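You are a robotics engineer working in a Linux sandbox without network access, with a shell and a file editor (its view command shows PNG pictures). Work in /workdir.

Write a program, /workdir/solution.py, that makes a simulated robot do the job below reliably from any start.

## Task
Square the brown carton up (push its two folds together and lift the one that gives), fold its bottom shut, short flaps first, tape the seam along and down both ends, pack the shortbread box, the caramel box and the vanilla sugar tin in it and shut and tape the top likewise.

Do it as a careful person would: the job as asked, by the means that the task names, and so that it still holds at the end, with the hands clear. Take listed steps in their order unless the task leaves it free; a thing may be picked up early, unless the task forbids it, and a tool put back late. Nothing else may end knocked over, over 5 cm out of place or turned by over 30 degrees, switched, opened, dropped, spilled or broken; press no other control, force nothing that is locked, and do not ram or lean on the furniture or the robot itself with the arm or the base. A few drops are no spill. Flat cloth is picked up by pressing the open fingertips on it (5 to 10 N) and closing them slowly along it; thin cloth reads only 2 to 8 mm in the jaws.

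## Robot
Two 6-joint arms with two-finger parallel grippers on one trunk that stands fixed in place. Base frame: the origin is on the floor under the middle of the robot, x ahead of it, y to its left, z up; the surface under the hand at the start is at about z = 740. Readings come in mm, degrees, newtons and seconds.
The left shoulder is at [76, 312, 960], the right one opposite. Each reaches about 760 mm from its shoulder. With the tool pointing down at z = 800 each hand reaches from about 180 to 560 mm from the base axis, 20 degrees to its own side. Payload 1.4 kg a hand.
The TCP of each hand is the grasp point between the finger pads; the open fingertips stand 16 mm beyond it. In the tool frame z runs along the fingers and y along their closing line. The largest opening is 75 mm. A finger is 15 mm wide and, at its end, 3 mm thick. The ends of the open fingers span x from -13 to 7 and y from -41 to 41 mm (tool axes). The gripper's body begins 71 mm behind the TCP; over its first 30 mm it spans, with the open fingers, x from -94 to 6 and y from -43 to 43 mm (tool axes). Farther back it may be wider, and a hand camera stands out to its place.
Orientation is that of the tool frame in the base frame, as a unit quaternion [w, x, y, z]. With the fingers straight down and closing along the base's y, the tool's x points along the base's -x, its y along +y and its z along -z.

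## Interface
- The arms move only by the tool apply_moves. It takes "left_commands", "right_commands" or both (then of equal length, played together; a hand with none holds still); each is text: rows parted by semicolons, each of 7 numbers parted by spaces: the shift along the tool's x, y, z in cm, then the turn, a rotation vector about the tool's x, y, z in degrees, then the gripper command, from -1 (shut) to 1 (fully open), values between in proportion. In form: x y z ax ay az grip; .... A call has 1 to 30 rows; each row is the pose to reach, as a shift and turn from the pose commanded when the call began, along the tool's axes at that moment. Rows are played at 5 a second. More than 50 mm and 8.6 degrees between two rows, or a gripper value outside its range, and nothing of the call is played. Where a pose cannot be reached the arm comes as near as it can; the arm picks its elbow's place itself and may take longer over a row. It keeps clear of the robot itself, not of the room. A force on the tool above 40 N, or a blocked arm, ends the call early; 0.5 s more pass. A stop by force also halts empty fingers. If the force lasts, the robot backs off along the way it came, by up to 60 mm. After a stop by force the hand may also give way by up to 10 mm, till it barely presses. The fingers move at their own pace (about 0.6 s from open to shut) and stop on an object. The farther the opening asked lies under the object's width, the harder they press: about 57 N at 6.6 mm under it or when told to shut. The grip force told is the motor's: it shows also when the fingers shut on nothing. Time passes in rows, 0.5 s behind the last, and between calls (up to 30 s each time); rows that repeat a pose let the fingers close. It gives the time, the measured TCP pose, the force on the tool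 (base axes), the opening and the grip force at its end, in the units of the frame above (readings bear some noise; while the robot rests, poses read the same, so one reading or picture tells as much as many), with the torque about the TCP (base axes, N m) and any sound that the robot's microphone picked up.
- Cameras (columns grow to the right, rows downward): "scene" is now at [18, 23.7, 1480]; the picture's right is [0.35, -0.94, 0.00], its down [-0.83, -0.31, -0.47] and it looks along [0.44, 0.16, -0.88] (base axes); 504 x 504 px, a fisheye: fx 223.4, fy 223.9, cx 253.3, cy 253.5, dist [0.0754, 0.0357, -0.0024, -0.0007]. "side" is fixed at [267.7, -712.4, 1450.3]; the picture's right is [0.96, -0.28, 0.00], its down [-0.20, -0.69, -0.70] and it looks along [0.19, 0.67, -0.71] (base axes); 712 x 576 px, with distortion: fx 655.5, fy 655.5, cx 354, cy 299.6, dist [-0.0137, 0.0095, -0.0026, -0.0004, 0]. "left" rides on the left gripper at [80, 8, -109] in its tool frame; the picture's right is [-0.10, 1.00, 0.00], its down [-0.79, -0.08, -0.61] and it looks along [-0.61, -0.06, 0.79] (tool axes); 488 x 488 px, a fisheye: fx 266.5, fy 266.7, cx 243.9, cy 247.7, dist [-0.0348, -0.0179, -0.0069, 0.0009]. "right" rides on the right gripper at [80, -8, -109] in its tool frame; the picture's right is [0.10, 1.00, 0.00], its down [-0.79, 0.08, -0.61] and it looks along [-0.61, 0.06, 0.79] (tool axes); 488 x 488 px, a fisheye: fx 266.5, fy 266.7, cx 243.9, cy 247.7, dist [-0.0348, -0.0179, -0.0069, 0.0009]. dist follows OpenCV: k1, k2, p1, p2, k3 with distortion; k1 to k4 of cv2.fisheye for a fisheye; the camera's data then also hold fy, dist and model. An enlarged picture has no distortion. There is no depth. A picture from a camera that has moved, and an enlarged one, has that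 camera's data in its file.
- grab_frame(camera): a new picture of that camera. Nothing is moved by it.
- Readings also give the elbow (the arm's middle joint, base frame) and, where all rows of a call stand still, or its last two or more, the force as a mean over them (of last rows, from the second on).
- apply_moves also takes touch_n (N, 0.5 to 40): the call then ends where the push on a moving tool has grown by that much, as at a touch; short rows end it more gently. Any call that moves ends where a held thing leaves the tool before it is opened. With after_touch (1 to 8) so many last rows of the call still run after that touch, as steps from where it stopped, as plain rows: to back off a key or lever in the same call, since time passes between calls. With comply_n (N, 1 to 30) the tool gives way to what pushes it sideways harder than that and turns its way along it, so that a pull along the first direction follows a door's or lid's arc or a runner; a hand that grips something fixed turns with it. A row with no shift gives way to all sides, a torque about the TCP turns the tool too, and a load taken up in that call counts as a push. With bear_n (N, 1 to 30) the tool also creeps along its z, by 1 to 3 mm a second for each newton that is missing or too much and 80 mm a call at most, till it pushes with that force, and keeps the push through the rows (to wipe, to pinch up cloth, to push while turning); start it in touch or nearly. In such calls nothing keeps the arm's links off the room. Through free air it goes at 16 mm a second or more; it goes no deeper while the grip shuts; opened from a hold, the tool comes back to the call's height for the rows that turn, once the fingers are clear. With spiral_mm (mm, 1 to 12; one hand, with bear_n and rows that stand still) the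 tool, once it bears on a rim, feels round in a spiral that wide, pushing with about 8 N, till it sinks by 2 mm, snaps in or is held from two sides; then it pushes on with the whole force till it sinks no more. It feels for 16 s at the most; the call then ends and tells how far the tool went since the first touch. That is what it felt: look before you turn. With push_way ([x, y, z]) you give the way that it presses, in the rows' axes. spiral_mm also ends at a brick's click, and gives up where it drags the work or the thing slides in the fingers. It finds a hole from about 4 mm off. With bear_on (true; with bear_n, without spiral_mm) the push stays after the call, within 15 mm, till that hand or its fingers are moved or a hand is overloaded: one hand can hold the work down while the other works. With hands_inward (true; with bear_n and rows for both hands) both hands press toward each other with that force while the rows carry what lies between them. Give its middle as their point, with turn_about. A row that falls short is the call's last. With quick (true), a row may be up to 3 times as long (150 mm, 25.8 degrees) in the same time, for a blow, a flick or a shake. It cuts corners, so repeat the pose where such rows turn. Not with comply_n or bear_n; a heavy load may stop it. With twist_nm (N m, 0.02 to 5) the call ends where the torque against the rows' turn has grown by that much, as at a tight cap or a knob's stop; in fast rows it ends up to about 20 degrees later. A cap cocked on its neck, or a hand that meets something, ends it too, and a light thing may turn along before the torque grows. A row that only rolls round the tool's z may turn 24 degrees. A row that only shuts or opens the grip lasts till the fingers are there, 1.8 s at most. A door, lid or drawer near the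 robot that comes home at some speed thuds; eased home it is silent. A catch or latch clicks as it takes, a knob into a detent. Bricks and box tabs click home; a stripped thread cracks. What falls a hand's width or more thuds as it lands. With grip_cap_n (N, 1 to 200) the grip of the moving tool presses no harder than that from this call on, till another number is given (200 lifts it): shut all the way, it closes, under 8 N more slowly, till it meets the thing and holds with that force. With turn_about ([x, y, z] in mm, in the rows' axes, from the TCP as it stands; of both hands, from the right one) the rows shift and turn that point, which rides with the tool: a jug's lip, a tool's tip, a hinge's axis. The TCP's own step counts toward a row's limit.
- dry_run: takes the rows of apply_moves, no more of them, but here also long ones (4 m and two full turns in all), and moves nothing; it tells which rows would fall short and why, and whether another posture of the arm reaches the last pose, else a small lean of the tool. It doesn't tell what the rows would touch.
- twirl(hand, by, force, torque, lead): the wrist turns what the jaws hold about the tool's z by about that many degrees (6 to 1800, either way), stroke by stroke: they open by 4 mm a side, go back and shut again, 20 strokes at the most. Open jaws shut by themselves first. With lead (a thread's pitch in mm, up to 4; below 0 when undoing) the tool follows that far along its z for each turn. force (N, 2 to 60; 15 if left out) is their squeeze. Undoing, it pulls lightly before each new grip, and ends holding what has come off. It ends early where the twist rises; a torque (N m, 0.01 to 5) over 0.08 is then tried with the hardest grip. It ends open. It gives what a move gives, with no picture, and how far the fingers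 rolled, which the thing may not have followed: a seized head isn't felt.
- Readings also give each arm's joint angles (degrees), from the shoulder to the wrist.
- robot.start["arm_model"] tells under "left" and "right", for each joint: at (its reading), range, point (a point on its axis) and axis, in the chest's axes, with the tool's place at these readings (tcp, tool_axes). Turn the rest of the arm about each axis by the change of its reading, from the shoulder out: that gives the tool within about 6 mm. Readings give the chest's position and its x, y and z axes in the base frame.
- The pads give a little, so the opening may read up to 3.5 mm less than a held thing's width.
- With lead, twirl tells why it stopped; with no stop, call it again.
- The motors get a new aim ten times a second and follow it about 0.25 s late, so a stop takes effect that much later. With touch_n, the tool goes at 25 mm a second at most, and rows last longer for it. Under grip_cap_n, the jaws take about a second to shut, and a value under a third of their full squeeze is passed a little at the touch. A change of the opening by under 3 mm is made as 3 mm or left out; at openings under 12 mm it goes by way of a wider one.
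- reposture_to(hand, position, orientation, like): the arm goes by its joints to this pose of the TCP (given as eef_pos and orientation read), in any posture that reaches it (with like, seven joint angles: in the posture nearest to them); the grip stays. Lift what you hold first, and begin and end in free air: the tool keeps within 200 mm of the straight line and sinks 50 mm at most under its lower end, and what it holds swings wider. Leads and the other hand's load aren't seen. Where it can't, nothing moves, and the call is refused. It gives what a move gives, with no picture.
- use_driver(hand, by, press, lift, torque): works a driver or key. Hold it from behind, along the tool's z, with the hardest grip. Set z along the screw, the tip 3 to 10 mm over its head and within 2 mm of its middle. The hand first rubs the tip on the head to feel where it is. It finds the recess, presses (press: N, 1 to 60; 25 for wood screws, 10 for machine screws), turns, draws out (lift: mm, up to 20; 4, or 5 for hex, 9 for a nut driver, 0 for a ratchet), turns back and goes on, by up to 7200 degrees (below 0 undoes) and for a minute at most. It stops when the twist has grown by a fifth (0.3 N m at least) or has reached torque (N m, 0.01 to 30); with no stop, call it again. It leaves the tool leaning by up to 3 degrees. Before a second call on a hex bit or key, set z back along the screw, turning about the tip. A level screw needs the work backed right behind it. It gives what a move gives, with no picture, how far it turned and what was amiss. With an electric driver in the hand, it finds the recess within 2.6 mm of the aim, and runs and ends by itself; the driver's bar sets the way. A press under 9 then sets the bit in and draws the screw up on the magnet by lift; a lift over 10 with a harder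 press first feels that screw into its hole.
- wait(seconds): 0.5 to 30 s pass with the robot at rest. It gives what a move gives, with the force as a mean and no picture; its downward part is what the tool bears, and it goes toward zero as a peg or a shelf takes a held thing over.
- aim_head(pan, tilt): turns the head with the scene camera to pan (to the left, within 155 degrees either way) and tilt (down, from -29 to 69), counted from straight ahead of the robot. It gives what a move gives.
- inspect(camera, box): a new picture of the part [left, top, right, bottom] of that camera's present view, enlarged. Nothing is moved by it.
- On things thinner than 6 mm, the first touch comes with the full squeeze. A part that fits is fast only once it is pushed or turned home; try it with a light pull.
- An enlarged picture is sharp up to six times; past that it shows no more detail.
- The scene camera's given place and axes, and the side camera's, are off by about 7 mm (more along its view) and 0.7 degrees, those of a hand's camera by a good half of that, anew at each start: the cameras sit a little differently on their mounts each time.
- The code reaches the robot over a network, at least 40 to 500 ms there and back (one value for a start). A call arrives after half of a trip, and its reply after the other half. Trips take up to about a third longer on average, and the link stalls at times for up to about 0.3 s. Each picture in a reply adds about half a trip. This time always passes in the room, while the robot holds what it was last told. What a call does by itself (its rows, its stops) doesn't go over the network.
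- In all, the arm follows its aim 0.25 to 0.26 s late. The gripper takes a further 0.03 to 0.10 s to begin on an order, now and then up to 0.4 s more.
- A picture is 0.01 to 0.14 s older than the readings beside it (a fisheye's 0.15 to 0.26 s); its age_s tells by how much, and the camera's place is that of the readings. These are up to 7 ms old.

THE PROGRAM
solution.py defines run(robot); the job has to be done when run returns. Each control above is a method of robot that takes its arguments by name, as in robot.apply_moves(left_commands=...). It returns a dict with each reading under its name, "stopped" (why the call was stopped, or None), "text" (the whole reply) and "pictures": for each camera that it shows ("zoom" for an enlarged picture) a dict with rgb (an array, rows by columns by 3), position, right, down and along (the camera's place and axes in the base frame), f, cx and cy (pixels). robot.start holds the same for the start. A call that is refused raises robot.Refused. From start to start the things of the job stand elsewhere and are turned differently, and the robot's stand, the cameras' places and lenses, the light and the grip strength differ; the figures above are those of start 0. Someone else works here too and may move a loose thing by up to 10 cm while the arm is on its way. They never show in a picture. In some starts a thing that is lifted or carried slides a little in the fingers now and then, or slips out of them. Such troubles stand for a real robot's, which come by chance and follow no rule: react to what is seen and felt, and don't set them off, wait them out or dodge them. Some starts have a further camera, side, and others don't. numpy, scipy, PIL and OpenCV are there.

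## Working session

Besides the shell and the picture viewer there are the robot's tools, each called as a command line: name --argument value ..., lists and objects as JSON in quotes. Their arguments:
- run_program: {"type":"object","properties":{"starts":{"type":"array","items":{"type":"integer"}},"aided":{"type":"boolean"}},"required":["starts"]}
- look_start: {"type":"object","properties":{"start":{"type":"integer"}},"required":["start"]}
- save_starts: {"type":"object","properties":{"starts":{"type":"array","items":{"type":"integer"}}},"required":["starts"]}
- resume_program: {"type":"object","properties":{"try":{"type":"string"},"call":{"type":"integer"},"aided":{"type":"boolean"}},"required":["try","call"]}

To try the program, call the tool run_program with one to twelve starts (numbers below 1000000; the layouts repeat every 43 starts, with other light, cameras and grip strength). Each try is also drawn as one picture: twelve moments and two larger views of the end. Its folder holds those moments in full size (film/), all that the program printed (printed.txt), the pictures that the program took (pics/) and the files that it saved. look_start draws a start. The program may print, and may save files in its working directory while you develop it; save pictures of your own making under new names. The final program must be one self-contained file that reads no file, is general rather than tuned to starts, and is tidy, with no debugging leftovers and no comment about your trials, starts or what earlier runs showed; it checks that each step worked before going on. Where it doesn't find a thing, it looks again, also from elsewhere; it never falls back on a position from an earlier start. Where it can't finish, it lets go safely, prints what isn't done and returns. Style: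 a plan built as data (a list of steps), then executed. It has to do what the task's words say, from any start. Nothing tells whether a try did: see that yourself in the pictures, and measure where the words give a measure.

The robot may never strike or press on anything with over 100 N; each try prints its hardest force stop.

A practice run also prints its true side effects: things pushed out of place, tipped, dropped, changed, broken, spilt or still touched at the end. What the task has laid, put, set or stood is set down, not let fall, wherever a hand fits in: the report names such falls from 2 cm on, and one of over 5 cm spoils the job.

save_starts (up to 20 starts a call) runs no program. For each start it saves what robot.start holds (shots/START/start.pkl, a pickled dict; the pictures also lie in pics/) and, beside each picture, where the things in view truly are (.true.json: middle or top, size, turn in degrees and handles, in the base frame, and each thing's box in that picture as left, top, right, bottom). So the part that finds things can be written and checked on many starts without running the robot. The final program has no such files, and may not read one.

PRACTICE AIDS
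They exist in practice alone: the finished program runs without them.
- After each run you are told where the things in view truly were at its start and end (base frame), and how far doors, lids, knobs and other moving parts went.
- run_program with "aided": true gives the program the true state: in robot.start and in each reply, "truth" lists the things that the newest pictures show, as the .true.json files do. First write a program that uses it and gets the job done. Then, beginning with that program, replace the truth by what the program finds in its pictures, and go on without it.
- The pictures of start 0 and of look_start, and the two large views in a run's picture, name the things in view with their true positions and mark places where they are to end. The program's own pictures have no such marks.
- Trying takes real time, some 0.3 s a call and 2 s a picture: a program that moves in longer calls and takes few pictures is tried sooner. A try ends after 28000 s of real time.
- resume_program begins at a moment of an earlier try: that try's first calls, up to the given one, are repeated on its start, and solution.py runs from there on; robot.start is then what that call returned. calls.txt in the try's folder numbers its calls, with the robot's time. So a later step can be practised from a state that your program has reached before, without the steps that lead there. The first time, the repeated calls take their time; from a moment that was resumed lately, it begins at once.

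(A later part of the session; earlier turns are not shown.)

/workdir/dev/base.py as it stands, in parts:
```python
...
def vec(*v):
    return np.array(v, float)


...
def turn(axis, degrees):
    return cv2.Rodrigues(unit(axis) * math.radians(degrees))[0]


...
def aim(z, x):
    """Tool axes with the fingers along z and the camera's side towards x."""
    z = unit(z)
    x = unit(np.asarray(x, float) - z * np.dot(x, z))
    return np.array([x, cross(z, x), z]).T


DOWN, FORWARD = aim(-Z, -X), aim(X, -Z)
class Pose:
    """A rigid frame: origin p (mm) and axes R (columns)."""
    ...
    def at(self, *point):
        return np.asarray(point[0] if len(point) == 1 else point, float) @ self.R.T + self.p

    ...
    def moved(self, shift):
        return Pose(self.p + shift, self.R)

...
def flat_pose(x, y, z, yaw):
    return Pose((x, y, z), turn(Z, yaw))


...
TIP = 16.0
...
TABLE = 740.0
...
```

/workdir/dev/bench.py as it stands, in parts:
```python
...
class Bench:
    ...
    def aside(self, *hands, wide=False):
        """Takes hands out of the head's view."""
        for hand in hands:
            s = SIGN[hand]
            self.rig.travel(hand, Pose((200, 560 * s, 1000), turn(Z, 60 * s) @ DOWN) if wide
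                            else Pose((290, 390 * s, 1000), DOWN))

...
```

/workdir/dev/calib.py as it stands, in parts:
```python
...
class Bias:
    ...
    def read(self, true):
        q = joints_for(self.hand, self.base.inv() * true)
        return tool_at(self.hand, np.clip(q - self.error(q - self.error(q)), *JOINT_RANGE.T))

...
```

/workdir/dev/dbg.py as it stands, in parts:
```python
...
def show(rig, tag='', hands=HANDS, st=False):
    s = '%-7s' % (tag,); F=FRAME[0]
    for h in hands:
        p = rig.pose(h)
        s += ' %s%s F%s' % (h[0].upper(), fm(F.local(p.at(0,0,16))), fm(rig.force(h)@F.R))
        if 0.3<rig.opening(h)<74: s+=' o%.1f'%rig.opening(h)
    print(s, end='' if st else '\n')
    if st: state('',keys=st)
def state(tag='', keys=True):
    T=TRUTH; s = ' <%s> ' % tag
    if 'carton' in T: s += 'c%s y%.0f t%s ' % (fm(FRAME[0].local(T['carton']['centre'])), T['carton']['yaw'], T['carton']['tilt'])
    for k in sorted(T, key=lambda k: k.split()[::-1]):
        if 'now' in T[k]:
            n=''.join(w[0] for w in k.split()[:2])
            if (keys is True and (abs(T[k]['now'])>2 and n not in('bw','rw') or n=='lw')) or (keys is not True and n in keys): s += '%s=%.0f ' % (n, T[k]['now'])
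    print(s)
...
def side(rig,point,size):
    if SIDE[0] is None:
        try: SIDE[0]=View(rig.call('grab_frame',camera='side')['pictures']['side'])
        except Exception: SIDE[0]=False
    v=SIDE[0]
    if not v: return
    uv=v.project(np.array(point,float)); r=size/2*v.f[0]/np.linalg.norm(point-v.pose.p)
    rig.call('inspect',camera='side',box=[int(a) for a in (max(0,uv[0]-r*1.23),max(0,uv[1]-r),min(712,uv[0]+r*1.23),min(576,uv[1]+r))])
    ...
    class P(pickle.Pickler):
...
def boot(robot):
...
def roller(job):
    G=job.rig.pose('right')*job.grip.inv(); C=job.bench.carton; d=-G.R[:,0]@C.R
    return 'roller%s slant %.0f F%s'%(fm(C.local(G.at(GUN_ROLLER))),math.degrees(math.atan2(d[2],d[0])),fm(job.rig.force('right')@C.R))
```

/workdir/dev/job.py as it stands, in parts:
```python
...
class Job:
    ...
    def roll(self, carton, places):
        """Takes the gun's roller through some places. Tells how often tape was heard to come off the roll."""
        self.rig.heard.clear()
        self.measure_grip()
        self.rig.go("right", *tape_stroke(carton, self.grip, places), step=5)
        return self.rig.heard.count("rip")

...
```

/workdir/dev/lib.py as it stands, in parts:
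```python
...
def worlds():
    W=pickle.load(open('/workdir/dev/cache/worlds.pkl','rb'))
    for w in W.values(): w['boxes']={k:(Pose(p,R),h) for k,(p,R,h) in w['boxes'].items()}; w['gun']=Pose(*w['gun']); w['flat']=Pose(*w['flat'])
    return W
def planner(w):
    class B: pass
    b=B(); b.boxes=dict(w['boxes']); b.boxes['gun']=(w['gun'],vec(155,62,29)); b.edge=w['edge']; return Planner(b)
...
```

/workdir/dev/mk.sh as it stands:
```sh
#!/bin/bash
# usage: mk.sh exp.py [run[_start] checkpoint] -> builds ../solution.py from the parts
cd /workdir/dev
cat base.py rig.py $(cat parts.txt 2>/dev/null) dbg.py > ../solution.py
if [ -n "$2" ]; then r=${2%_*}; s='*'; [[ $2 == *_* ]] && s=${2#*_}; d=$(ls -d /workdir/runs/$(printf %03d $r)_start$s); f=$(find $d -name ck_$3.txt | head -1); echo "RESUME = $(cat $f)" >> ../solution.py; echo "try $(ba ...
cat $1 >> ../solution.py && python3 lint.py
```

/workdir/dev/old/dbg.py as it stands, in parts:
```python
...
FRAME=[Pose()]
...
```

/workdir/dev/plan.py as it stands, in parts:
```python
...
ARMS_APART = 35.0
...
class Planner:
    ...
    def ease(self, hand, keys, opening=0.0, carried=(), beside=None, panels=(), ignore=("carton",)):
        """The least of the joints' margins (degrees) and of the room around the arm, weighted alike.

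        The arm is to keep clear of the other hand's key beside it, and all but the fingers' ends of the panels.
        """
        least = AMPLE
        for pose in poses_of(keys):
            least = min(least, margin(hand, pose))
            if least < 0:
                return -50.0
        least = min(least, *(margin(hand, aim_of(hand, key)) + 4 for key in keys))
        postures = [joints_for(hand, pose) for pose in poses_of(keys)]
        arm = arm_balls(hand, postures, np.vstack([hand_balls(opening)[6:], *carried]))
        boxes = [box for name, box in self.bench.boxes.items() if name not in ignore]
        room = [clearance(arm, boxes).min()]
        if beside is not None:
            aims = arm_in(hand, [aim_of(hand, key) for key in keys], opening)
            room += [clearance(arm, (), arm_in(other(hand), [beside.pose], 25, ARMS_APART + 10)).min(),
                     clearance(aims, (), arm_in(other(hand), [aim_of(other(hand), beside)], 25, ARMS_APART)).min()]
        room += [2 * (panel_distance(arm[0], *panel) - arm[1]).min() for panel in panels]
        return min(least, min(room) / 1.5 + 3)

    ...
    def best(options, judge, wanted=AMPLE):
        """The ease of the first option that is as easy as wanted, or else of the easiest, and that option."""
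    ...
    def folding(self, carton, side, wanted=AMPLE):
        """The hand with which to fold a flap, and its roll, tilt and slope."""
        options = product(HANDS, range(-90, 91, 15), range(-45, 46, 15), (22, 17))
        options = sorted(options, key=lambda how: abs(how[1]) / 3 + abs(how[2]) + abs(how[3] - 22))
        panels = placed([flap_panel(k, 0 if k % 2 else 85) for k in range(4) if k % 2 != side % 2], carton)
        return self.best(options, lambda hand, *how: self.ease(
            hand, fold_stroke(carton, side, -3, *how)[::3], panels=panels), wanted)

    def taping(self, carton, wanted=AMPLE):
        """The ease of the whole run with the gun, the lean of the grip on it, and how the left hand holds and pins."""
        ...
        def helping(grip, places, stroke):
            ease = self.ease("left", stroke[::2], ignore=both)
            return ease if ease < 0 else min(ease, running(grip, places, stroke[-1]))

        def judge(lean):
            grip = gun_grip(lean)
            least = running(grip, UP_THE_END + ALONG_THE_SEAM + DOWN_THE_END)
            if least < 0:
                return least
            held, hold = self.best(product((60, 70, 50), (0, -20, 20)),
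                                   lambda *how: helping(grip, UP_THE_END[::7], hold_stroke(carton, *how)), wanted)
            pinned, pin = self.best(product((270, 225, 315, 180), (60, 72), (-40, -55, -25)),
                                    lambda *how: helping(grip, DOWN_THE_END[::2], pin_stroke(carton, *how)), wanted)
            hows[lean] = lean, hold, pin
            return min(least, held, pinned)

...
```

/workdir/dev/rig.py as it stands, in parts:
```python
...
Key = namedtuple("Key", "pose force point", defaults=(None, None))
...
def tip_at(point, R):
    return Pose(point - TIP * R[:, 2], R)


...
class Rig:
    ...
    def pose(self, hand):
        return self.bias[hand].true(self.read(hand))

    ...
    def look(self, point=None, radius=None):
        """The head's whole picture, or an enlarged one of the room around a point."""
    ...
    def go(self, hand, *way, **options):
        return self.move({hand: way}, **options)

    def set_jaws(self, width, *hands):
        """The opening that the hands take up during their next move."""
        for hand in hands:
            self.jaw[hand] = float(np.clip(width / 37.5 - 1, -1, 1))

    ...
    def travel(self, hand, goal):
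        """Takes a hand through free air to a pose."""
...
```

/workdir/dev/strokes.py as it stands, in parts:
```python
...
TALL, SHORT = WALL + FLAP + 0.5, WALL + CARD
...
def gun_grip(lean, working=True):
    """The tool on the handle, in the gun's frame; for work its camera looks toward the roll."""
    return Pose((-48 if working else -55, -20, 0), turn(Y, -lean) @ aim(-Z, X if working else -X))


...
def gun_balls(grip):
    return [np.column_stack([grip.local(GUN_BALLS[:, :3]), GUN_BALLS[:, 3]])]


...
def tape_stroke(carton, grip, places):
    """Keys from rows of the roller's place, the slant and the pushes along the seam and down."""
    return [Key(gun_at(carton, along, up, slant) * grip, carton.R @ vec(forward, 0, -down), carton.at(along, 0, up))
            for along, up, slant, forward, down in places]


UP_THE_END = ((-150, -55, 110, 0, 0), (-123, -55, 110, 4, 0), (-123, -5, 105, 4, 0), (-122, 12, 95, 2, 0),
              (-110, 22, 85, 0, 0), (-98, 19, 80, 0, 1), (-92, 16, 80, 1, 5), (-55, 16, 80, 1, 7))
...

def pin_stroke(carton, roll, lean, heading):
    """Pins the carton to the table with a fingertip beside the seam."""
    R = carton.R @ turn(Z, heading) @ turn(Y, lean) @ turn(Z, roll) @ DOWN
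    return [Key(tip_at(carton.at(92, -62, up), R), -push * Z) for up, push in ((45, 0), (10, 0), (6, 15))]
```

```bash
cd /workdir/dev; cat dbg.py e.py lib.py sheet.py pr.sh lint.py; cat see.py
```

```text
# ======================= dev only
np.set_printoptions(precision=1, suppress=True, linewidth=200)
TRUTH = {}; CALLS=[0]; FRAME=[Pose()]
def fm(v,n=0): return '('+' '.join('%.*f'%(n,x) for x in v)+')'
_call=Rig.call
def _counted(self,name,**a):
    r=_call(self,name,**a); CALLS[0]+=1
    for t in r.get('truth') or []: TRUTH[t['name'].replace('brown carton ', '').replace('brown ','')] = t
    if r.get('stopped') and 'touch_n' not in a: print('   !stop',CALLS[0],str(r['stopped'])[:70]); show(self,'',st=True)
    for l in r['text'].split('\n'):
        if any(w in l for w in ('out of reach','leant','slid','slip','left the')) or l.startswith('heard') and set(l[6:].replace(',',' ').split())-{'rip'}: print('   !',CALLS[0],l[:130])
    return r
Rig.call=_counted
def show(rig, tag='', hands=HANDS, st=False):
    s = '%-7s' % (tag,); F=FRAME[0]
    for h in hands:
        p = rig.pose(h)
        s += ' %s%s F%s' % (h[0].upper(), fm(F.local(p.at(0,0,16))), fm(rig.force(h)@F.R))
        if 0.3<rig.opening(h)<74: s+=' o%.1f'%rig.opening(h)
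    print(s, end='' if st else '\n')
    if st: state('',keys=st)
def state(tag='', keys=True):
    T=TRUTH; s = ' <%s> ' % tag
    if 'carton' in T: s += 'c%s y%.0f t%s ' % (fm(FRAME[0].local(T['carton']['centre'])), T['carton']['yaw'], T['carton']['tilt'])
    for k in sorted(T, key=lambda k: k.split()[::-1]):
        if 'now' in T[k]:
            n=''.join(w[0] for w in k.split()[:2])
            if (keys is True and (abs(T[k]['now'])>2 and n not in('bw','rw') or n=='lw')) or (keys is not True and n in keys): s += '%s=%.0f ' % (n, T[k]['now'])
    print(s)
def ctruth():
    """middle of the walls; x toward the left wall, y toward the back wall"""
    g=lambda n:vec(*TRUTH[n]['centre'])
    l,r=g('left wall'),g('right wall'); c=(l+r)/2; x=unit(l-r); y=g('back wall')-g('carton'); y=unit(y-x*(x@y))
    return Pose(c,np.column_stack([x,y,np.cross(x,y)]))
def gtruth():
    g=TRUTH['red tape gun']; c=vec(*g['centre']); h=vec(*g['handles'][0])-c
    return flat_pose(*c, math.degrees(math.atan2(-h[1],-h[0]))-10.4)
SIDE=[None]
def side(rig,point,size):
    if SIDE[0] is None:
        try: SIDE[0]=View(rig.call('grab_frame',camera='side')['pictures']['side'])
        except Exception: SIDE[0]=False
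    v=SIDE[0]
    if not v: return
    uv=v.project(np.array(point,float)); r=size/2*v.f[0]/np.linalg.norm(point-v.pose.p)
    rig.call('inspect',camera='side',box=[int(a) for a in (max(0,uv[0]-r*1.23),max(0,uv[1]-r),min(712,uv[0]+r*1.23),min(576,uv[1]+r))])
def ck(job,name):
    import pickle,base64,io,zlib
    rig=job.rig; keep=rig.robot,rig.now; rig.robot=rig.now=None
    if rig.head is not None: rig.head.rgb=None
    G=globals()
    class P(pickle.Pickler):
        def persistent_id(self,o): return o.__name__ if isinstance(o,type) and G.get(o.__name__) is o and o.__module__==__name__ else None
    b=io.BytesIO(); P(b).dump((CALLS[0],FRAME[0],job)); rig.robot,rig.now=keep
    open('ck_%s.txt'%name,'w').write("{'calls':%d,'data':%r}"%(CALLS[0],base64.b64encode(zlib.compress(b.getvalue())).decode())); print('ck',name,CALLS[0])
def boot(robot):
    import pickle,base64,io,zlib
    if 'RESUME' not in globals(): return Job(robot)
    G=globals()
    class U(pickle.Unpickler):
        def persistent_load(self,n): return G[n]
    CALLS[0],FRAME[0],old=U(io.BytesIO(zlib.decompress(base64.b64decode(RESUME['data'])))).load()
    job=Job(robot)
    for new,o in ((job.rig,old.rig),(job.bench,old.bench),(job,old)):
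        new.__dict__.update({k:v for k,v in o.__dict__.items() if k not in('rig','bench','robot','now')})
    return job
def struth(H):
    c=ctruth(); x=c.R[:,0]*(1 if c.R[1,0]>0 else -1)
    return flat_pose(*c.p[:2],740+H,math.degrees(math.atan2(x[1],x[0])))
_find=Bench.find; _fit=fit; SC=[]; QUIET=[False]
def fit(*a,**k):
    r=_fit(*a,**k); SC.append(r[0]); return r
def _f(self,name,shapes,guess,shift,swing,needed,hand=None):
    SC.clear(); P,k=_find(self,name,shapes,guess,shift,swing,needed,hand); T=None
    try:
        if name=='carton': T=struth(self.height)
        elif 'carton' in name:
            c=TRUTH['carton']; T=flat_pose(*c['centre'][:2],740,wrap(c['yaw']+90,180))
            if 'flat' in name: T=T.along(0,-75,0)
        elif name=='tape gun': T=gtruth()
        elif name in TRUTH: T=flat_pose(*TRUTH[name]['centre'],TRUTH[name]['yaw'])
    except KeyError: pass
    if not QUIET[0] or len(SC)>len(shapes): print('  see %s %s sc %.2f%s k%d'%(name[:9],fm([*P.p[:2],P.yaw]),max(SC[-len(shapes):]),' (retry %.2f)'%max(SC[:len(shapes)]) if len(SC)>len(shapes) else '',k), '' if T is None else 'err '+fm([*(P.p-T.p)[:2],wrap(P.yaw-T.yaw,180)],1))
    return P,k
Bench.find=_f
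def spy(cls,name):
    f=getattr(cls,name); depth=spy.depth
    def g(self,*a,**k):
        depth[0]+=1
        try: r=f(self,*a,**k)
        finally: depth[0]-=1
        if depth[0]==0 and not QUIET[0]: print('  plan',name,str(('%.0f'%r[0],r[1]) if isinstance(r,tuple) else r).replace(' | z 0.00 0.00 1.00',''))
        return r
    setattr(cls,name,g)
spy.depth=[0]
for n in('folding','taping','sealing_place','overturning','clamping','raising','rolling','parking'): spy(Planner,n)
def tip_angle():
    c=ctruth(); return c
def cstate(tag=''):
    c=ctruth(); x=c.R[:,0]; f=cross(x,Z); print('   <%s> mid%s head %.0f roll %.0f ang %.0f lw %.0f'%(tag,fm(c.p),math.degrees(math.atan2(x[1],x[0])),math.degrees(math.asin(x[2])),math.degrees(math.atan2(c.R[:,1]@f,c.R[2,1])),TRUTH['left wall']['now']))

def gun_err(job):
    """true gun in the frame of the believed gun: centre shift, dip and yaw of the handle"""
    g=TRUTH['red tape gun']; P=job.rig.pose('right')*job.grip.inv()
    c=P.local(g['centre']); h=unit(P.local(g['handles'][0])-c); h0=unit((-93,-17,0))
    R=Rotation.align_vectors([h],[h0])[0].as_matrix()
    return 'dc%s rot%s droller%s'%(fm(c),fm(rotvec(R)),fm(Pose(c,R).at(GUN_ROLLER)-GUN_ROLLER))
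def trace_fold(job,side,keys,hand,n=2):
    rig=job.rig; C=job.bench.carton; H=hinge(C,side); out=[]
    name={0:'left',1:'front',2:'right',3:'back'}
    if job.bench.height!=TALL: name={0:'right',1:'front',2:'left',3:'back'}
    name=name[side]+(' bottom flap' if job.bench.height==TALL else ' top flap')
    c0=vec(*TRUTH['carton']['centre'])
    for k in keys[1:]:
        rig.go(hand,k,step=7); rig.look()
        print('   want%s tip%s F%s flap %.0f slid%s'%(fm(H.local(k.pose.at(0,0,16))),fm(H.local(rig.tip(hand))),fm(rig.force(hand)@H.R),TRUTH[name]['now'],fm((TRUTH['carton']['centre']-c0)@H.R)))
def roller(job):
    G=job.rig.pose('right')*job.grip.inv(); C=job.bench.carton; d=-G.R[:,0]@C.R
    return 'roller%s slant %.0f F%s'%(fm(C.local(G.at(GUN_ROLLER))),math.degrees(math.atan2(d[2],d[0])),fm(job.rig.force('right')@C.R))
def run(robot):
    job=boot(robot); rig,b,P=job.rig,job.bench,job.planner
    C=b.carton; FRAME[0]=C
    for row in ((110,16,38,1,5), (117,14,38,1,3), (123,6,38,0,2), (124,-8,38,0,0), (123,-8,38,-7,0), (123,-25,38,-7,1),(123,-42,38,-7,1),(123,-58,38,-7,1)):
        print('down',row,job.roll(C, [row]), rig.heard, roller(job))
    rig.look(); state()
    rig.call('grab_frame',camera='left')
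    ck(job,'down')
    for row in ((123,-58,48,-7,1),(123,-58,56,-6,0)):
        print('down',row,job.roll(C, [row]), rig.heard, roller(job))
    rig.go('right',*tape_stroke(C,job.grip,((126,-58,55,0,0),(150,-50,55,0,0),(160,60,55,0,0),(0,60,55,0,0))),step=12); print(rig.heard)
    rig.travel('right',(job.parked[0]*job.parked[1]).moved(90*Z))
    rig.look(C.at(90,0,-30),90); state()
from off import *
import time
DEBUG={}
for f in ['rig.py']+open('/workdir/dev/parts.txt').read().split(): exec(compile(open('/workdir/dev/'+f).read(),f,'exec'))
def calibrated(s):
    D=data(s); x,p,R=pickle.load(open('/workdir/dev/cache/cal%d.pkl'%s,'rb')); fix=Pose(p,R); D['bias']={'left':Bias('left',x[:20]),'right':Bias('right',x[20:40])}
    def V(d): v=View(d); v.pose=fix*v.pose; return v
    D['scene']=V(D['scene']); D['survey']=[V(v) for v in D['survey']]; D['close']={k:V(v) for k,v in D['close'].items()}
    H=[]
    for h,d,p,R in D['hands']: v=View(d); v.pose=D['bias'][h].camera(Pose(p,R),v.pose); H.append((h,v))
    D['hands']=H; return D
def gunT(D):
    g=D['truth']['red tape gun']; c=vec(*g['centre']); h=vec(*g['handles'][0])-c
    return flat_pose(*c, math.degrees(math.atan2(-h[1],-h[0]))-10.4)
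def cartonT(D):
    c=D['truth']['carton']; return flat_pose(c['centre'][0], c['centre'][1], 740, wrap(c['yaw'] + 90, 180))
def draw(v,shape,P,im=None,c=(0,255,0)):
    im=im or Image.fromarray(v.rgb); d=ImageDraw.Draw(im)
    for u in v.project(P.at(shape.seen_from(P.local(v.pose.p))[:,:3])): d.point(tuple(u+.5),fill=c)
    return im
def worlds():
    W=pickle.load(open('/workdir/dev/cache/worlds.pkl','rb'))
    for w in W.values(): w['boxes']={k:(Pose(p,R),h) for k,(p,R,h) in w['boxes'].items()}; w['gun']=Pose(*w['gun']); w['flat']=Pose(*w['flat'])
    return W
def planner(w):
    class B: pass
    b=B(); b.boxes=dict(w['boxes']); b.boxes['gun']=(w['gun'],vec(155,62,29)); b.edge=w['edge']; return Planner(b)
def ckjob(run,name):
    import base64,io,zlib
    R=eval(open(glob.glob('/workdir/runs/%s/**/ck_%s.txt'%(run,name),recursive=True)[0]).read()); G=globals()
    class U(pickle.Unpickler):
        def persistent_load(self,n): return G[n]
    return U(io.BytesIO(zlib.decompress(base64.b64decode(R['data'])))).load()[2]
def nominal(hand):
    d=pickle.load(open('/workdir/shots/0/start.pkl','rb')); w,x,y,z=d[hand+'_orientation']
    return Pose(d[hand+'_eef_pos'],Rotation.from_quat([x,y,z,w]).as_matrix()).inv()*View(d['pictures'][hand]).pose
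def truepic(job,n,k):
    f=glob.glob(rundir(n)+'/pics/%03d_*.png'%k)[0]; v=load(f); cam=f.split('_')[-1][:-4]
    if cam in HANDS:
        read=v.pose*nominal(cam).inv(); v.pose=job.rig.bias[cam].camera(read,v.pose); v.tool=job.rig.bias[cam].true(read)
    else: v.pose=job.rig.head_fix*v.pose
    return v
#!/usr/bin/env python3
"""sheet.py [run|last] [first] [count] [cols] [width] : contact sheet of a run's pictures -> /tmp/a.png ; prints printed.txt with -p"""
import sys,glob,os
from PIL import Image, ImageDraw
a=sys.argv[1:]
run=sorted(glob.glob('/workdir/runs/*'),key=lambda p:int(os.path.basename(p).split('_')[0]))[-1] if not a or a[0]=='last' else glob.glob('/workdir/runs/%03d_start%s'%(int(a[0].split('_')[0]),(a[0].split('_')+['*'])[1]))[0]
files=[f for f in sorted(glob.glob(run+'/pics/*.png')) if not os.path.basename(f).startswith('000_')]
files=[f for f in files if not os.environ.get('Z') or 'zoom' in f]
sel=a[1] if len(a)>1 else ':'
if ':' in sel:
    lo,hi=sel.split(':'); files=files[int(lo) if lo else None:int(hi) if hi else None]
else:
    files=[f for n in sel.split(',') for f in files if int(os.path.basename(f).split('_')[0])==int(n)]
cols=int(a[2]) if len(a)>2 else 3
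w=int(a[3]) if len(a)>3 else 520
ims=[Image.open(f).convert('RGB') for f in files]
h=max(int(w*i.height/i.width) for i in ims)
W=Image.new('RGB',(w*min(cols,len(ims)),h*((len(ims)+cols-1)//cols)))
for k,(f,i) in enumerate(zip(files,ims)):
    i=i.resize((w,int(w*i.height/i.width)),Image.LANCZOS); ImageDraw.Draw(i).text((3,3),os.path.basename(f),fill=(255,255,0))
    W.paste(i,(w*(k%cols),h*(k//cols)))
W.save('/tmp/a.png'); print(run,len(ims),W.size)
#!/bin/bash
d=$(ls -d /workdir/runs/* | sort -t/ -k4 -n | tail -1)
[ -n "$1" ] && d=$(ls -d /workdir/runs/$(printf %03d $1)_*)
echo $d; cat $d/printed.txt
import sys,runpy,ast,builtins
src=open('/workdir/solution.py').read(); G=runpy.run_path('/workdir/solution.py'); tree=ast.parse(src)
bound=set(G)|set(dir(builtins))|{'RESUME'}
for f in tree.body:
    if isinstance(f,(ast.FunctionDef,ast.ClassDef)):
      for g in ([f] if isinstance(f,ast.FunctionDef) else [m for m in f.body if isinstance(m,ast.FunctionDef)]):
        loc={n.id for n in ast.walk(g) if isinstance(n,ast.Name) and not isinstance(n.ctx,ast.Load)}|{n.arg for n in ast.walk(g) if isinstance(n,ast.arg)}|{n.name for n in ast.walk(g) if isinstance(n,(ast.FunctionDef,ast.ClassDef,ast.ExceptHandler))}|{(a.asname or a.name) for n in ast.walk(g) if isinstance(n,(ast.Import,ast.ImportFrom)) for a in n.names}
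        for n in ast.walk(g):
            if isinstance(n,ast.Name) and n.id not in loc|bound: print('UNDEFINED',g.name,n.id,n.lineno)
attrs={n.attr for n in ast.walk(tree) if isinstance(n,ast.Attribute) and not isinstance(n.ctx,ast.Load)}|{n.name for n in ast.walk(tree) if isinstance(n,ast.FunctionDef)}
for n in ast.walk(tree):
    if isinstance(n,ast.Attribute) and n.attr not in attrs and ((isinstance(n.value,ast.Name) and n.value.id in('rig','bench','job','b','planner')) or (isinstance(n.value,ast.Attribute) and n.value.attr in('rig','bench','planner'))) and n.attr not in('__dict__','getvalue'): print('NO ATTR',n.attr,n.lineno)
print('built')


# ---------------------------------------------------------------- fitting shapes to pictures

def outline(corner, u, v, pitch=6.0):
    """Points along a rectangle's rim, each with its direction."""
    return np.vstack([line(corner, corner + u, pitch), line(corner + v, corner + u + v, pitch),
                      line(corner, corner + v, pitch), line(corner + u, corner + u + v, pitch)])


def line(a, b, pitch=6.0):
    a, b = vec(*a), vec(*b)
    n = max(2, int(np.linalg.norm(b - a) / pitch))
    return np.hstack([a + (np.arange(n)[:, None] + 0.5) / n * (b - a), np.tile(unit(b - a), (n, 1))])


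def ring(centre, radius, pitch=5.0):
    t = np.arange(0, 2 * math.pi, pitch / radius)
    spokes = np.column_stack([np.cos(t), np.sin(t), 0 * t])
    return np.hstack([vec(*centre) + radius * spokes, np.cross(Z, spokes)])


def block(half, centre=(0, 0, 0)):
    """The six faces of a box, each as a corner and two sides."""
    sides = np.diag(2.0 * vec(*half))
    low = vec(*centre) - half
    return [(low + far * sides[i], sides[i - 1], sides[i - 2]) for i in range(3) for far in (0, 1)]


def unhidden(points, eye, panels):
    """Which points an eye sees past opaque rectangles."""
    seen = np.ones(len(points), bool)
    for corner, u, v in panels:
        normal = unit(np.cross(u, v))
        own, far = (points - corner) @ normal, (eye - corner) @ normal
        hit = points + (eye - points) * (own / (own - far + 1e-9))[:, None] - corner
        a, b = hit @ u / (u @ u), hit @ v / (v @ v)
        seen &= ~((own * far < 0) & (np.abs(own) > 0.5) & (a > 0) & (a < 1) & (b > 0) & (b < 1))
    return seen


class Shape:
    """Edges to look for and the panels that may hide them, in the thing's own frame."""

    def __init__(self, panels=(), wire=None):
        self.panels = list(panels)
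        wire = np.vstack([outline(*panel) for panel in self.panels]) if wire is None else wire
        self.wire = wire[np.unique(np.round(wire[:, :3] / 2), axis=0, return_index=True)[1]]

    def seen_from(self, eye):
        return self.wire[unhidden(self.wire[:, :3], eye, self.panels)]


def placed(panels, frame):
    return [(frame.at(corner), frame.R @ u, frame.R @ v) for corner, u, v in panels]


class Edges:
    """How clearly a picture shows an edge of each direction at each pixel, from 0 to 1."""

    BINS = 16

    def __init__(self, view):
        self.view = view
        r, g, b = cv2.split(np.log(view.rgb.astype(np.float32) + 10))
        layers = [cv2.GaussianBlur((r + g + b) / 3, (0, 0), 0.9)]
        layers += [cv2.GaussianBlur(c, (0, 0), 1.2) for c in (1.5 * (r - g), 0.8 * (g - b))]
        du, dv = (np.stack([cv2.Sobel(c, cv2.CV_32F, *d) for c in layers]) for d in ((1, 0), (0, 1)))
        along = [np.linalg.norm(du * math.cos(t) + dv * math.sin(t), axis=0)
                 for t in np.arange(self.BINS) * math.pi / self.BINS]
        grain = np.median(along[0])
        self.sharp = []
        for k in range(self.BINS):
            edge = np.maximum(along[k - self.BINS // 2] - along[k] - 0.5 * grain, 0)
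            edge = np.maximum(edge - 0.7 * cv2.GaussianBlur(edge, (0, 0), 3), 0)
            self.sharp.append(edge / (edge + 2.5 * grain))
        self.maps = {0: np.array(self.sharp)}

    def spread(self, pixels):
        if pixels not in self.maps:
            disc = cv2.getStructuringElement(cv2.MORPH_ELLIPSE, (2 * pixels + 1,) * 2)
            self.maps[pixels] = np.array([cv2.GaussianBlur(cv2.dilate(cv2.blur(m, (2, 2)), disc), (0, 0), pixels / 2)
                                          for m in self.sharp])
        return self.maps[pixels]

    def at(self, points, directions, slack=0.0):
        """The mean strength of the edges at those points that can be seen, or within a slack of them."""
        view = self.view
        uv = view.project(points)
        d = view.project(points + directions) - uv
        bins = np.round(np.arctan2(d[..., 1], d[..., 0]) * self.BINS / math.pi) % self.BINS
        pixels = int(round(slack * view.f[0] / np.linalg.norm(points.reshape(-1, 3).mean(0) - view.pose.p)))
        strength = ndimage.map_coordinates(self.spread(pixels), [bins, uv[..., 1], uv[..., 0]], order=int(pixels < 2))
        clear = ndimage.map_coordinates(view.clear, [uv[..., 1], uv[..., 0]], order=0)
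        return np.sum(strength * clear, -1) / np.maximum(np.sum(clear, -1), 0.4 * clear.shape[-1] + 1e-9)

    def score(self, wire, frames, slack=0.0):
        """The same for a wire that is put at each row of x, y, z and yaw."""
        scores = []
        for part in np.array_split(frames, 1 + len(frames) * len(wire) // 300000):
            R = Rotation.from_rotvec(np.radians(part[:, 3:]) * Z).as_matrix().transpose(0, 2, 1)
            scores.append(self.at(wire[:, :3] @ R + part[:, None, :3], wire[:, 3:] @ R, slack))
        return np.concatenate(scores)


def lattice(shift, shift_step, swing, swing_step):
    steps = [np.arange(-int(span / step + 0.5), int(span / step + 0.5) + 1) * step
             for span, step in ((shift, shift_step), (shift, shift_step), (0, 1), (swing, swing_step))]
    return np.stack(np.meshgrid(*steps), -1).reshape(-1, 4)


def fit(edges, shape, guess, shift, swing, step=6.0):
    """The level pose near a guess at which a shape's edges match a picture best, and how well."""
    def wire_at(row):
        return shape.seen_from(flat_pose(*row).local(edges.view.pose.p))

    per_mm = math.degrees(1 / np.percentile(np.linalg.norm(shape.wire[:, :2], axis=1), 80))
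    rows = vec(*guess.p, guess.yaw) + lattice(shift, step, swing, step * per_mm)
    wire = wire_at(vec(*guess.p, guess.yaw))
    scores = edges.score(wire[::1 + len(wire) // 90], rows, 0.6 * step)
    results = []
    while len(results) < 6 and scores.max() > 0:
        row = rows[scores.argmax()]
        scores[np.max(np.abs(rows - row) / (1, 1, 1, per_mm), axis=1) < 2.1 * step] = 0
        for fine in (step / 2, step / 4, 0.6):
            near = row + lattice(2 * fine, fine, 2 * fine * per_mm, fine * per_mm)
            found = edges.score(wire_at(row), near, 0.6 * fine * (fine > 2))
            row = near[found.argmax()]
        results.append((found.max(), flat_pose(*row)))
    return max(results, key=lambda result: result[0], default=(0.0, guess))
```

```bash
cd /workdir/dev; python3 - <<'E'
import re
s=open('strokes.py').read()
a=s.index('UP_THE_END = ')
s=s[:a]+'''UP_THE_END = ((-150, -55, 110, 0, 0), (-123, -55, 110, 0, 0), (-123, -55, 110, 5, 0), (-123, -5, 105, 5, 0), (-122, 12, 95, 2, 0),
              (-110, 22, 85, 0, 0), (-98, 19, 80, 0, 1), (-92, 16, 80, 1, 5), (-55, 16, 80, 1, 7))
ALONG_THE_SEAM = ((-20, 16, 65, 1, 7), (20, 16, 50, 1, 7), (60, 16, 42, 1, 7), (95, 16, 38, 1, 7))
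DOWN_THE_END = ((110, 16, 38, 1, 5), (117, 14, 38, 1, 3), (123, 6, 38, 0, 2), (124, -8, 38, 0, 0), (123, -8, 38, -7, 0),
                (123, -58, 38, -7, 1))
CUT = ((123, -58, 48, -6, 1), (123, -58, 57, -5, 0))
OFF_THE_END = ((126, -58, 55, 0, 0), (150, -50, 55, 0, 0), (160, 40, 55, 0, 0))
PIN_OPENING = 50.0


def hold_stroke(carton, pitch, yaw):
    """Presses both long flaps down near the left end, with a fingertip on each."""
    R = carton.R @ turn(Z, yaw) @ turn(Y, 90 - pitch) @ aim(-Z, X)
    return [Key(Pose(carton.at(75, 0, up) - R @ vec(5, 0, TIP), R), -push * Z)
            for up, push in ((75, 0), (45, 0), (25, 8), (8, 15), (4, 18))]


def pin_stroke(carton, place, roll, lean, heading):
    """Pins the carton to the table with both fingertips, and draws it toward the roller."""
    R = carton.R @ turn(Z, heading) @ turn(Y, lean) @ turn(Z, roll) @ DOWN
    return [Key(tip_at(carton.at(*place, up), R), carton.R @ vec(pull, 0, -push))
            for up, push, pull in ((45, 0, 0), (12, 0, 0), (7, 18, 0), (7, 18, 3))]
'''
open('strokes.py','w').write(s)
E
cat > t.py <<'E'
from lib import *
W=worlds(); P=planner(W[0]); both=("carton","gun")
for H in (TALL,SHORT):
  for pl in ((435,-178,125),(452,-180,126),(460,-200,132),(452,-150,130),(440,-170,130),(420,-230,124)):
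    C=flat_pose(pl[0],pl[1],TABLE+H,pl[2])
    out=[]
    for place in ((80,-48),(65,-45),(50,-40),(30,-35)):
      def j(lean,*how):
        grip=gun_grip(lean); st=pin_stroke(C,place,*how)
        e=P.ease('left',st[::3],PIN_OPENING,ignore=both)
        if e<0: return e
        return min(e,P.ease('right',tape_stroke(C,grip,(DOWN_THE_END+CUT)[::2]+CUT[-1:]),22,gun_balls(grip),st[-1],ignore=both))
      e,how=P.best(product((15,5,25),(180,0),(60,72,48),(-40,-55,-25,-70)),j,99)
      out.append('%.0f%s'%(e,how))
    print(H,pl,*out)
E
python3 t.py
```

```text
176.5 (435, -178, 125) 7(5, 0, 72, -55) 3(5, 0, 72, -55) -1(5, 0, 72, -55) -8(5, 0, 60, -55)
176.5 (452, -180, 126) 8(15, 0, 72, -55) 5(15, 0, 72, -55) 1(5, 0, 72, -55) -5(15, 0, 60, -55)
176.5 (460, -200, 132) 12(15, 180, 72, -55) 13(25, 180, 72, -55) 11(15, 180, 72, -55) 10(15, 180, 72, -55)
176.5 (452, -150, 130) 11(15, 0, 60, -55) 7(15, 0, 60, -55) 3(5, 180, 72, -55) -3(15, 0, 60, -55)
176.5 (440, -170, 130) 12(15, 180, 72, -55) 12(15, 180, 72, -55) 8(15, 180, 72, -55) 4(15, 180, 72, -55)
176.5 (420, -230, 124) 11(25, 180, 72, -55) 8(25, 180, 72, -55) 4(25, 180, 72, -55) -3(15, 180, 72, -55)
104.0 (435, -178, 125) 12(15, 180, 72, -55) 11(25, 180, 72, -55) 4(25, 180, 72, -55) -3(15, 180, 60, -40)
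104.0 (452, -180, 126) 12(15, 180, 72, -55) 9(25, 180, 72, -55) 2(25, 180, 72, -55) -4(25, 180, 60, -40)
104.0 (460, -200, 132) 12(15, 180, 72, -55) 13(15, 180, 72, -55) 11(15, 180, 72, -55) 12(15, 180, 72, -55)
104.0 (452, -150, 130) 12(15, 180, 72, -55) 13(25, 180, 72, -55) 11(5, 180, 72, -55) 5(15, 180, 72, -55)
104.0 (440, -170, 130) 14(5, 0, 60, -70) 13(5, 180, 72, -55) 11(5, 180, 72, -55) 12(5, 180, 72, -55)
104.0 (420, -230, 124) 10(25, 180, 72, -55) 10(25, 180, 72, -55) 10(25, 180, 72, -55) 5(25, 180, 72, -55)
```

```bash
cd /workdir/dev; sed -i 's/^PIN_OPENING = 50.0/PIN_OPENING = 42.0/' strokes.py; cat > e.py <<'E'
def run(robot):
    job=boot(robot); rig,b,P=job.rig,job.bench,job.planner
    C=b.carton; FRAME[0]=C
    p=rig.pose('left'); rig.go('left',p.moved(2*Z),p.moved(45*Z),step=10)
    rig.set_jaws(PIN_OPENING,'left')
    pinning=pin_stroke(C,(70,-55),0,72,-55)
    rig.travel('left',pinning[0].pose); rig.go('left',*pinning[1:],step=7); show(rig,'pin'); 
    side(rig,C.at(90,0,0),300); rig.look(); state()
    for rows in (DOWN_THE_END[:4],DOWN_THE_END[4:5],DOWN_THE_END[5:],CUT[:1],CUT[1:]):
        print('down',rows[-1],job.roll(C, rows), rig.heard, roller(job)); rig.look(); show(rig,'',['left'],True)
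    side(rig,C.at(90,0,0),300)
    rig.go('right',*tape_stroke(C,job.grip,OFF_THE_END),step=12); print(rig.heard)
    rig.go('left',pinning[1],pinning[0],step=10); b.aside('left',wide=True)
    rig.travel('right',(job.parked[0]*job.parked[1]).moved(90*Z))
    rig.look(C.at(90,0,-30),90); state()
E
./mk.sh e.py 86 pinned
```

```text
try 086_start0 call 218
built
```

resume_program --try "086_start0" --call 218 --aided true

```text
start 0: the program ran to its end; ended at 691 s after 33 calls; force stops 0; side effects: parcel gun is still touched; picture: runs/090_start0/film.png
truly, at the start (base frame, mm): brown carton middle [430.0, -99.0, 742.0], turned -92.0 degrees; shortbread box middle [607.0, 149.0, 769.0], turned 58.0 degrees; brown carton inside top [385.0, -97.0, 818.0], turned -92.0 degrees; caramel box middle [517.0, 203.0, 766.0], turned 62.0 degrees; vanilla sugar tin middle [431.0, 266.0, 768.0], turned 66.0 degrees; brown carton front bottom flap middle [341.0, -95.0, 742.0], turned to 0.0 degrees (shut 90.0, open 0.0); brown carton left bottom flap middle [346.0, -60.0, 748.0], turned to 0.0 degrees (shut 90.0, open 0.0); brown carton back bottom flap middle [334.0, -245.0, 751.0], turned to 0.0 degrees (shut 90.0, open 0.0); brown carton left wall middle [431.0, -64.0, 748.0], turned to 2.0 degrees (shut 90.0, open 0.0); brown carton right bottom flap middle [337.0, -280.0, 744.0], turned to -0.0 degrees (shut 90.0, open 0.0); brown carton back wall middle [423.0, -249.0, 751.0], turned to 178.0 degrees (shut 90.0, open 0.0); brown carton right wall middle [421.0, -284.0, 744.0], turned to 2.0 degrees (shut 90.0, open 0.0); brown carton left top flap middle [516.0, -67.0, 748.0], turned to 0.0 degrees (shut 90.0, open 0.0); brown carton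 front top flap middle [518.0, -103.0, 742.0], turned to 0.0 degrees (shut 90.0, open 0.0); brown carton back top flap middle [512.0, -252.0, 751.0], turned to 0.0 degrees (shut 90.0, open 0.0); brown carton right top flap middle [506.0, -287.0, 744.0], turned to -0.0 degrees (shut 90.0, open 0.0)
truly, at the end (base frame, mm): brown carton middle [377.0, -231.0, 866.0], turned -54.0 degrees; shortbread box middle [607.0, 149.0, 769.0], turned 58.0 degrees; brown carton inside top [440.0, -186.0, 911.0], turned -54.0 degrees; caramel box middle [517.0, 203.0, 766.0], turned 62.0 degrees; vanilla sugar tin middle [431.0, 266.0, 768.0], turned 66.0 degrees; red tape gun middle [460.0, -603.0, 864.0], turned 24.0 degrees; tape board middle [497.0, -571.0, 744.0], turned -102.0 degrees; brown carton right wall middle [505.0, -277.0, 866.0], turned to 89.9 degrees (shut 90.0, open 0.0); brown carton right top flap middle [505.0, -277.0, 782.0], turned to 0.0 degrees (shut 90.0, open 0.0); brown carton right bottom flap middle [483.0, -246.0, 913.0], turned to 90.0 degrees (shut 90.0, open 0.0); brown carton front top flap middle [378.0, -230.0, 778.0], turned to 1.4 degrees (shut 90.0, open 0.0); brown carton front bottom flap middle [408.0, -209.0, 917.0], turned to 90.1 degrees (shut 90.0, open 0.0)
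truly, parts that move: brown carton front bottom flap turns from 90 (shut) to 0 (open) degrees: 0 at the start, 0 to 90.2 on the way, 90.1 at the end; brown carton left bottom flap turns from 90 (shut) to 0 (open) degrees: 0 at the start, 0 to 90 on the way, 90 at the end; brown carton back bottom flap turns from 90 (shut) to 0 (open) degrees: 0 at the start, 0 to 90.3 on the way, 90.3 at the end; brown carton left wall turns from 90 (shut) to 0 (open) degrees: 2 at the start, 2 to 89.9 on the way, 89.9 at the end; brown carton right bottom flap turns from 90 (shut) to 0 (open) degrees: -0 at the start, -0 to 90 on the way, 90 at the end; brown carton back wall turns from 90 (shut) to 0 (open) degrees: 178 at the start, 90.1 to 178 on the way, 90.1 at the end; brown carton right wall turns from 90 (shut) to 0 (open) degrees: 2 at the start, 2 to 89.9 on the way, 89.9 at the end; brown carton left top flap turns from 90 (shut) to 0 (open) degrees: 0 at the start, 0 to 0 on the way, 0 at the end
pin     L(73 -56 9) F(1 -0 16) o41.6 R(226 -15 159) F(-1 1 2) o21.8
 <> c(-1 78 -50) y-55 t90 bb=90 fb=90 lb=90 rb=90 lw=90 
down (124, -8, 38, 0, 0) 0 [] roller(124 -0 -5) slant 38 F(-0 -0 -3)
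        L(73 -56 9) F(0 0 16) o41.8 <> c(-1 78 -50) y-55 t90 bb=90 fb=90 lb=90 rb=90 lw=90 
down (123, -8, 38, -7, 0) 1 ['rip'] roller(110 7 -4) slant 35 F(7 -1 -3)
        L(73 -57 5) F(-2 1 15) o41.6 <> c(-9 77 -50) y-54 t90 bb=90 fb=90 lb=90 rb=90 lw=90 
down (123, -58, 38, -7, 1) 1 ['rip'] roller(111 9 -57) slant 36 F(6 2 -3)
        L(73 -57 5) F(-1 1 15) o41.6 <> c(-9 77 -50) y-54 t90 bb=90 fb=90 lb=90 rb=90 lw=90 
down (123, -58, 48, -6, 1) 0 [] roller(110 9 -61) slant 45 F(5 -1 -3)
        L(72 -56 5) F(-1 1 14) o41.6 <> c(-9 77 -50) y-54 t90 bb=90 fb=90 lb=90 rb=90 lw=90 
   ! 243 heard: snap
down (123, -58, 57, -5, 0) 0 ['snap'] roller(113 2 -54) slant 54 F(5 -0 -5)
        L(72 -56 5) F(0 0 15) o41.6 <> c(-9 77 -50) y-54 t90 bb=90 fb=90 lb=90 rb=90 lw=90 
['snap']
 <> c(-10 78 -50) y-54 t90 bb=90 fb=90 lb=90 rb=90 lw=90
```

```bash
cd /workdir/dev; Z=1 ./sheet.py last : 3 600
```

```text
/workdir/runs/090_start0 3 (1800, 600)
```

View /tmp/a.png

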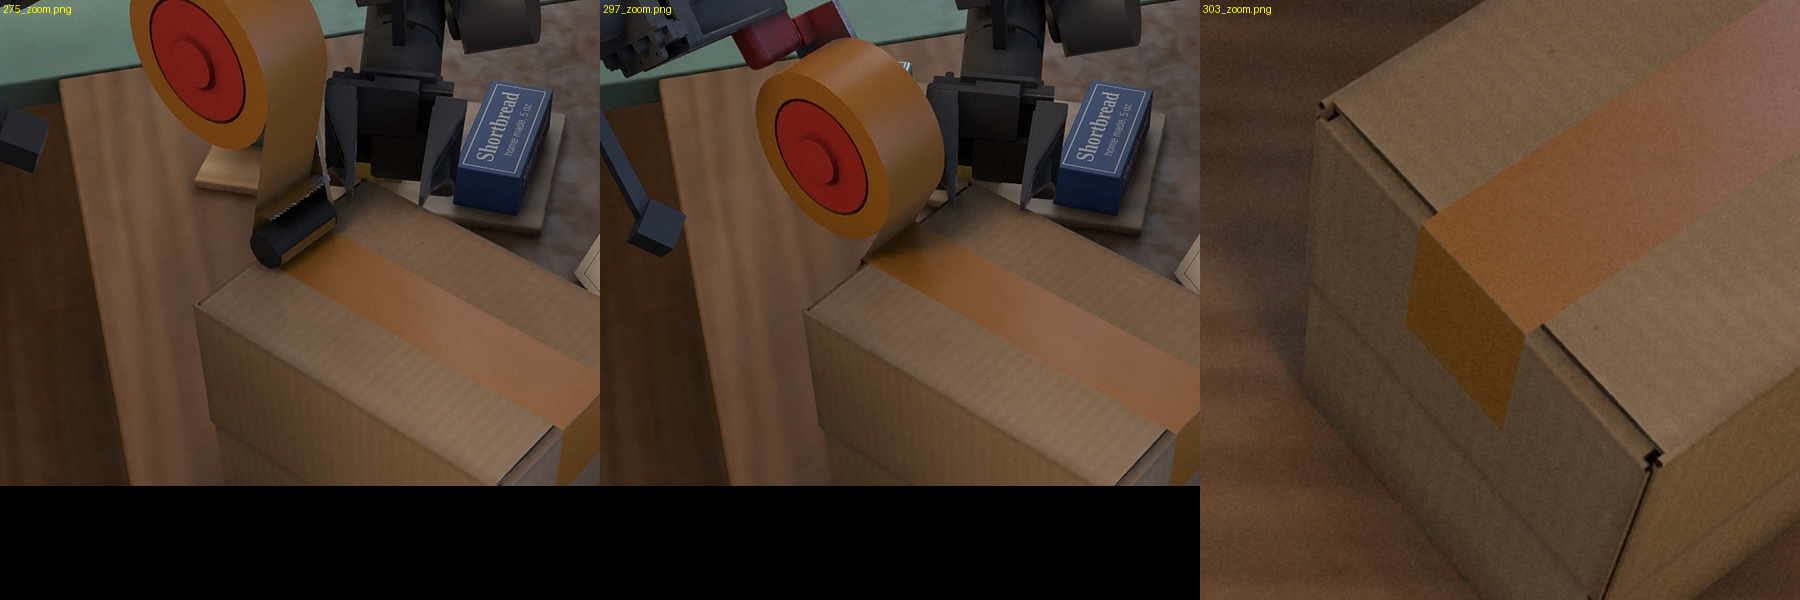

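```bash
cd /workdir/dev; python3 - <<'E'
s=open('plan.py').read()
s=s.replace('''[beside.pose], 25, ARMS_APART + 10)''','''[beside.pose], PIN_OPENING, ARMS_APART + 10)''')
s=s.replace('''            pinned, pin = self.best(product((270, 225, 315, 180), (60, 72), (-40, -55, -25)),
                                    lambda *how: helping(grip, DOWN_THE_END[::2], pin_stroke(carton, *how)), wanted)''','''            pinned, pin = self.best(product((0, 180), (60, 72), (-55, -40, -70)),
                                    lambda *how: helping(grip, (DOWN_THE_END + CUT)[1::2], pin_stroke(carton, *how)), wanted)''')
s=s.replace('''UP_THE_END + ALONG_THE_SEAM + DOWN_THE_END)''','''UP_THE_END + ALONG_THE_SEAM + DOWN_THE_END + CUT + OFF_THE_END)''')
s=s.replace('''ease = self.ease("left", stroke[::2], ignore=both)''','''ease = self.ease("left", stroke[:1] + stroke[-1:], PIN_OPENING, ignore=both)''')
s=s.replace("UP_THE_END[::7]","UP_THE_END[::8]")
open('plan.py','w').write(s)
s=open('strokes.py').read()
s=s.replace("def pin_stroke(carton, place, roll","def pin_stroke(carton, roll").replace("carton.at(*place, up)","carton.at(70, -55, up)")
open('strokes.py','w').write(s)
E
cat > t.py <<'E'
from lib import *
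W=worlds(); P=planner(W[0])
for H in (TALL,SHORT):
  for hd in (118,124,128,132):
    for y in (-140,-170,-200,-230):
      out=[]
      for x in (390,420,450,475):
        C=flat_pose(x,y,TABLE+H,hd)
        out.append('%3.0f/%3.0f'%(P.taping(C,12)[0],min(P.folding(C,s,12)[0] for s in (1,3,0,2))))
      print(H,hd,y,*out)
E
time python3 t.py
```

```text
176.5 118 -140  -9/ 13 -15/ 15 -24/ 15 -29/ 15
176.5 118 -170 -10/ 15 -13/ 15 -18/ 15 -23/ 12
176.5 118 -200  -3/ 15  -7/ 13 -20/ 12 -19/ 12
176.5 118 -230   8/ 14   4/ 13 -15/ 13 -50/ 13
176.5 124 -140  -0/ 15  -7/ 15  -9/ 15 -12/ 15
176.5 124 -170   3/ 15   3/ 12   0/ 13  -3/ 14
176.5 124 -200   7/ 13  10/ 12   8/ 11   5/ 11
176.5 124 -230  14/  8  12/  7   8/  7 -50/  7
176.5 128 -140  -5/ 15   9/ 15   1/ 13  -1/ 14
176.5 128 -170  -1/ 13  13/ 12  10/ 11   8/ 11
176.5 128 -200   8/  9  14/  8  12/  7   8/  7
176.5 128 -230  12/  5  14/  5  13/  5 -50/  5
176.5 132 -140  -9/ 14  11/ 13  14/ 11  10/ 10
176.5 132 -170   0/ 10  13/  8  14/  8  14/  7
176.5 132 -200  14/  5  14/  5  14/  5  14/  5
176.5 132 -230   9/  5  13/  6  12/  6 -50/  7
104.0 118 -140  -3/ 13   3/ 15  -5/ 15 -15/ 15
104.0 118 -170  -3/ 15  -0/ 15  -7/ 15 -16/ 15
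104.0 118 -200  -3/ 12  -1/ 15 -10/ 15 -14/ 12
104.0 118 -230  -3/ 14   3/ 13 -10/ 13 -15/ 13
104.0 124 -140  -3/ 15   3/ 15   3/ 15  -2/ 15
104.0 124 -170  -3/ 15   3/ 12   2/ 13  -3/ 14
104.0 124 -200  -3/ 13   3/ 12   8/ 11   6/ 11
104.0 124 -230  -3/  8   3/  7  11/  7   5/  7
104.0 128 -140  -7/ 15   0/ 15   9/ 13   3/ 14
104.0 128 -170  -5/ 13   0/ 12   9/ 11  10/ 11
104.0 128 -200  -5/  9   0/  8   8/  7  14/  7
104.0 128 -230  -4/  5  -0/  5   7/  5  14/  5
104.0 132 -140 -11/ 12  -1/ 13   9/ 11  14/ 10
104.0 132 -170 -13/ 10  -1/  8   6/  8  14/  7
104.0 132 -200 -13/  5  -1/  5   5/  5  14/  5
104.0 132 -230 -10/  5  -3/  6   5/  6  12/  7
real	0m52.850s
user	0m52.561s
sys	0m0.136s
```

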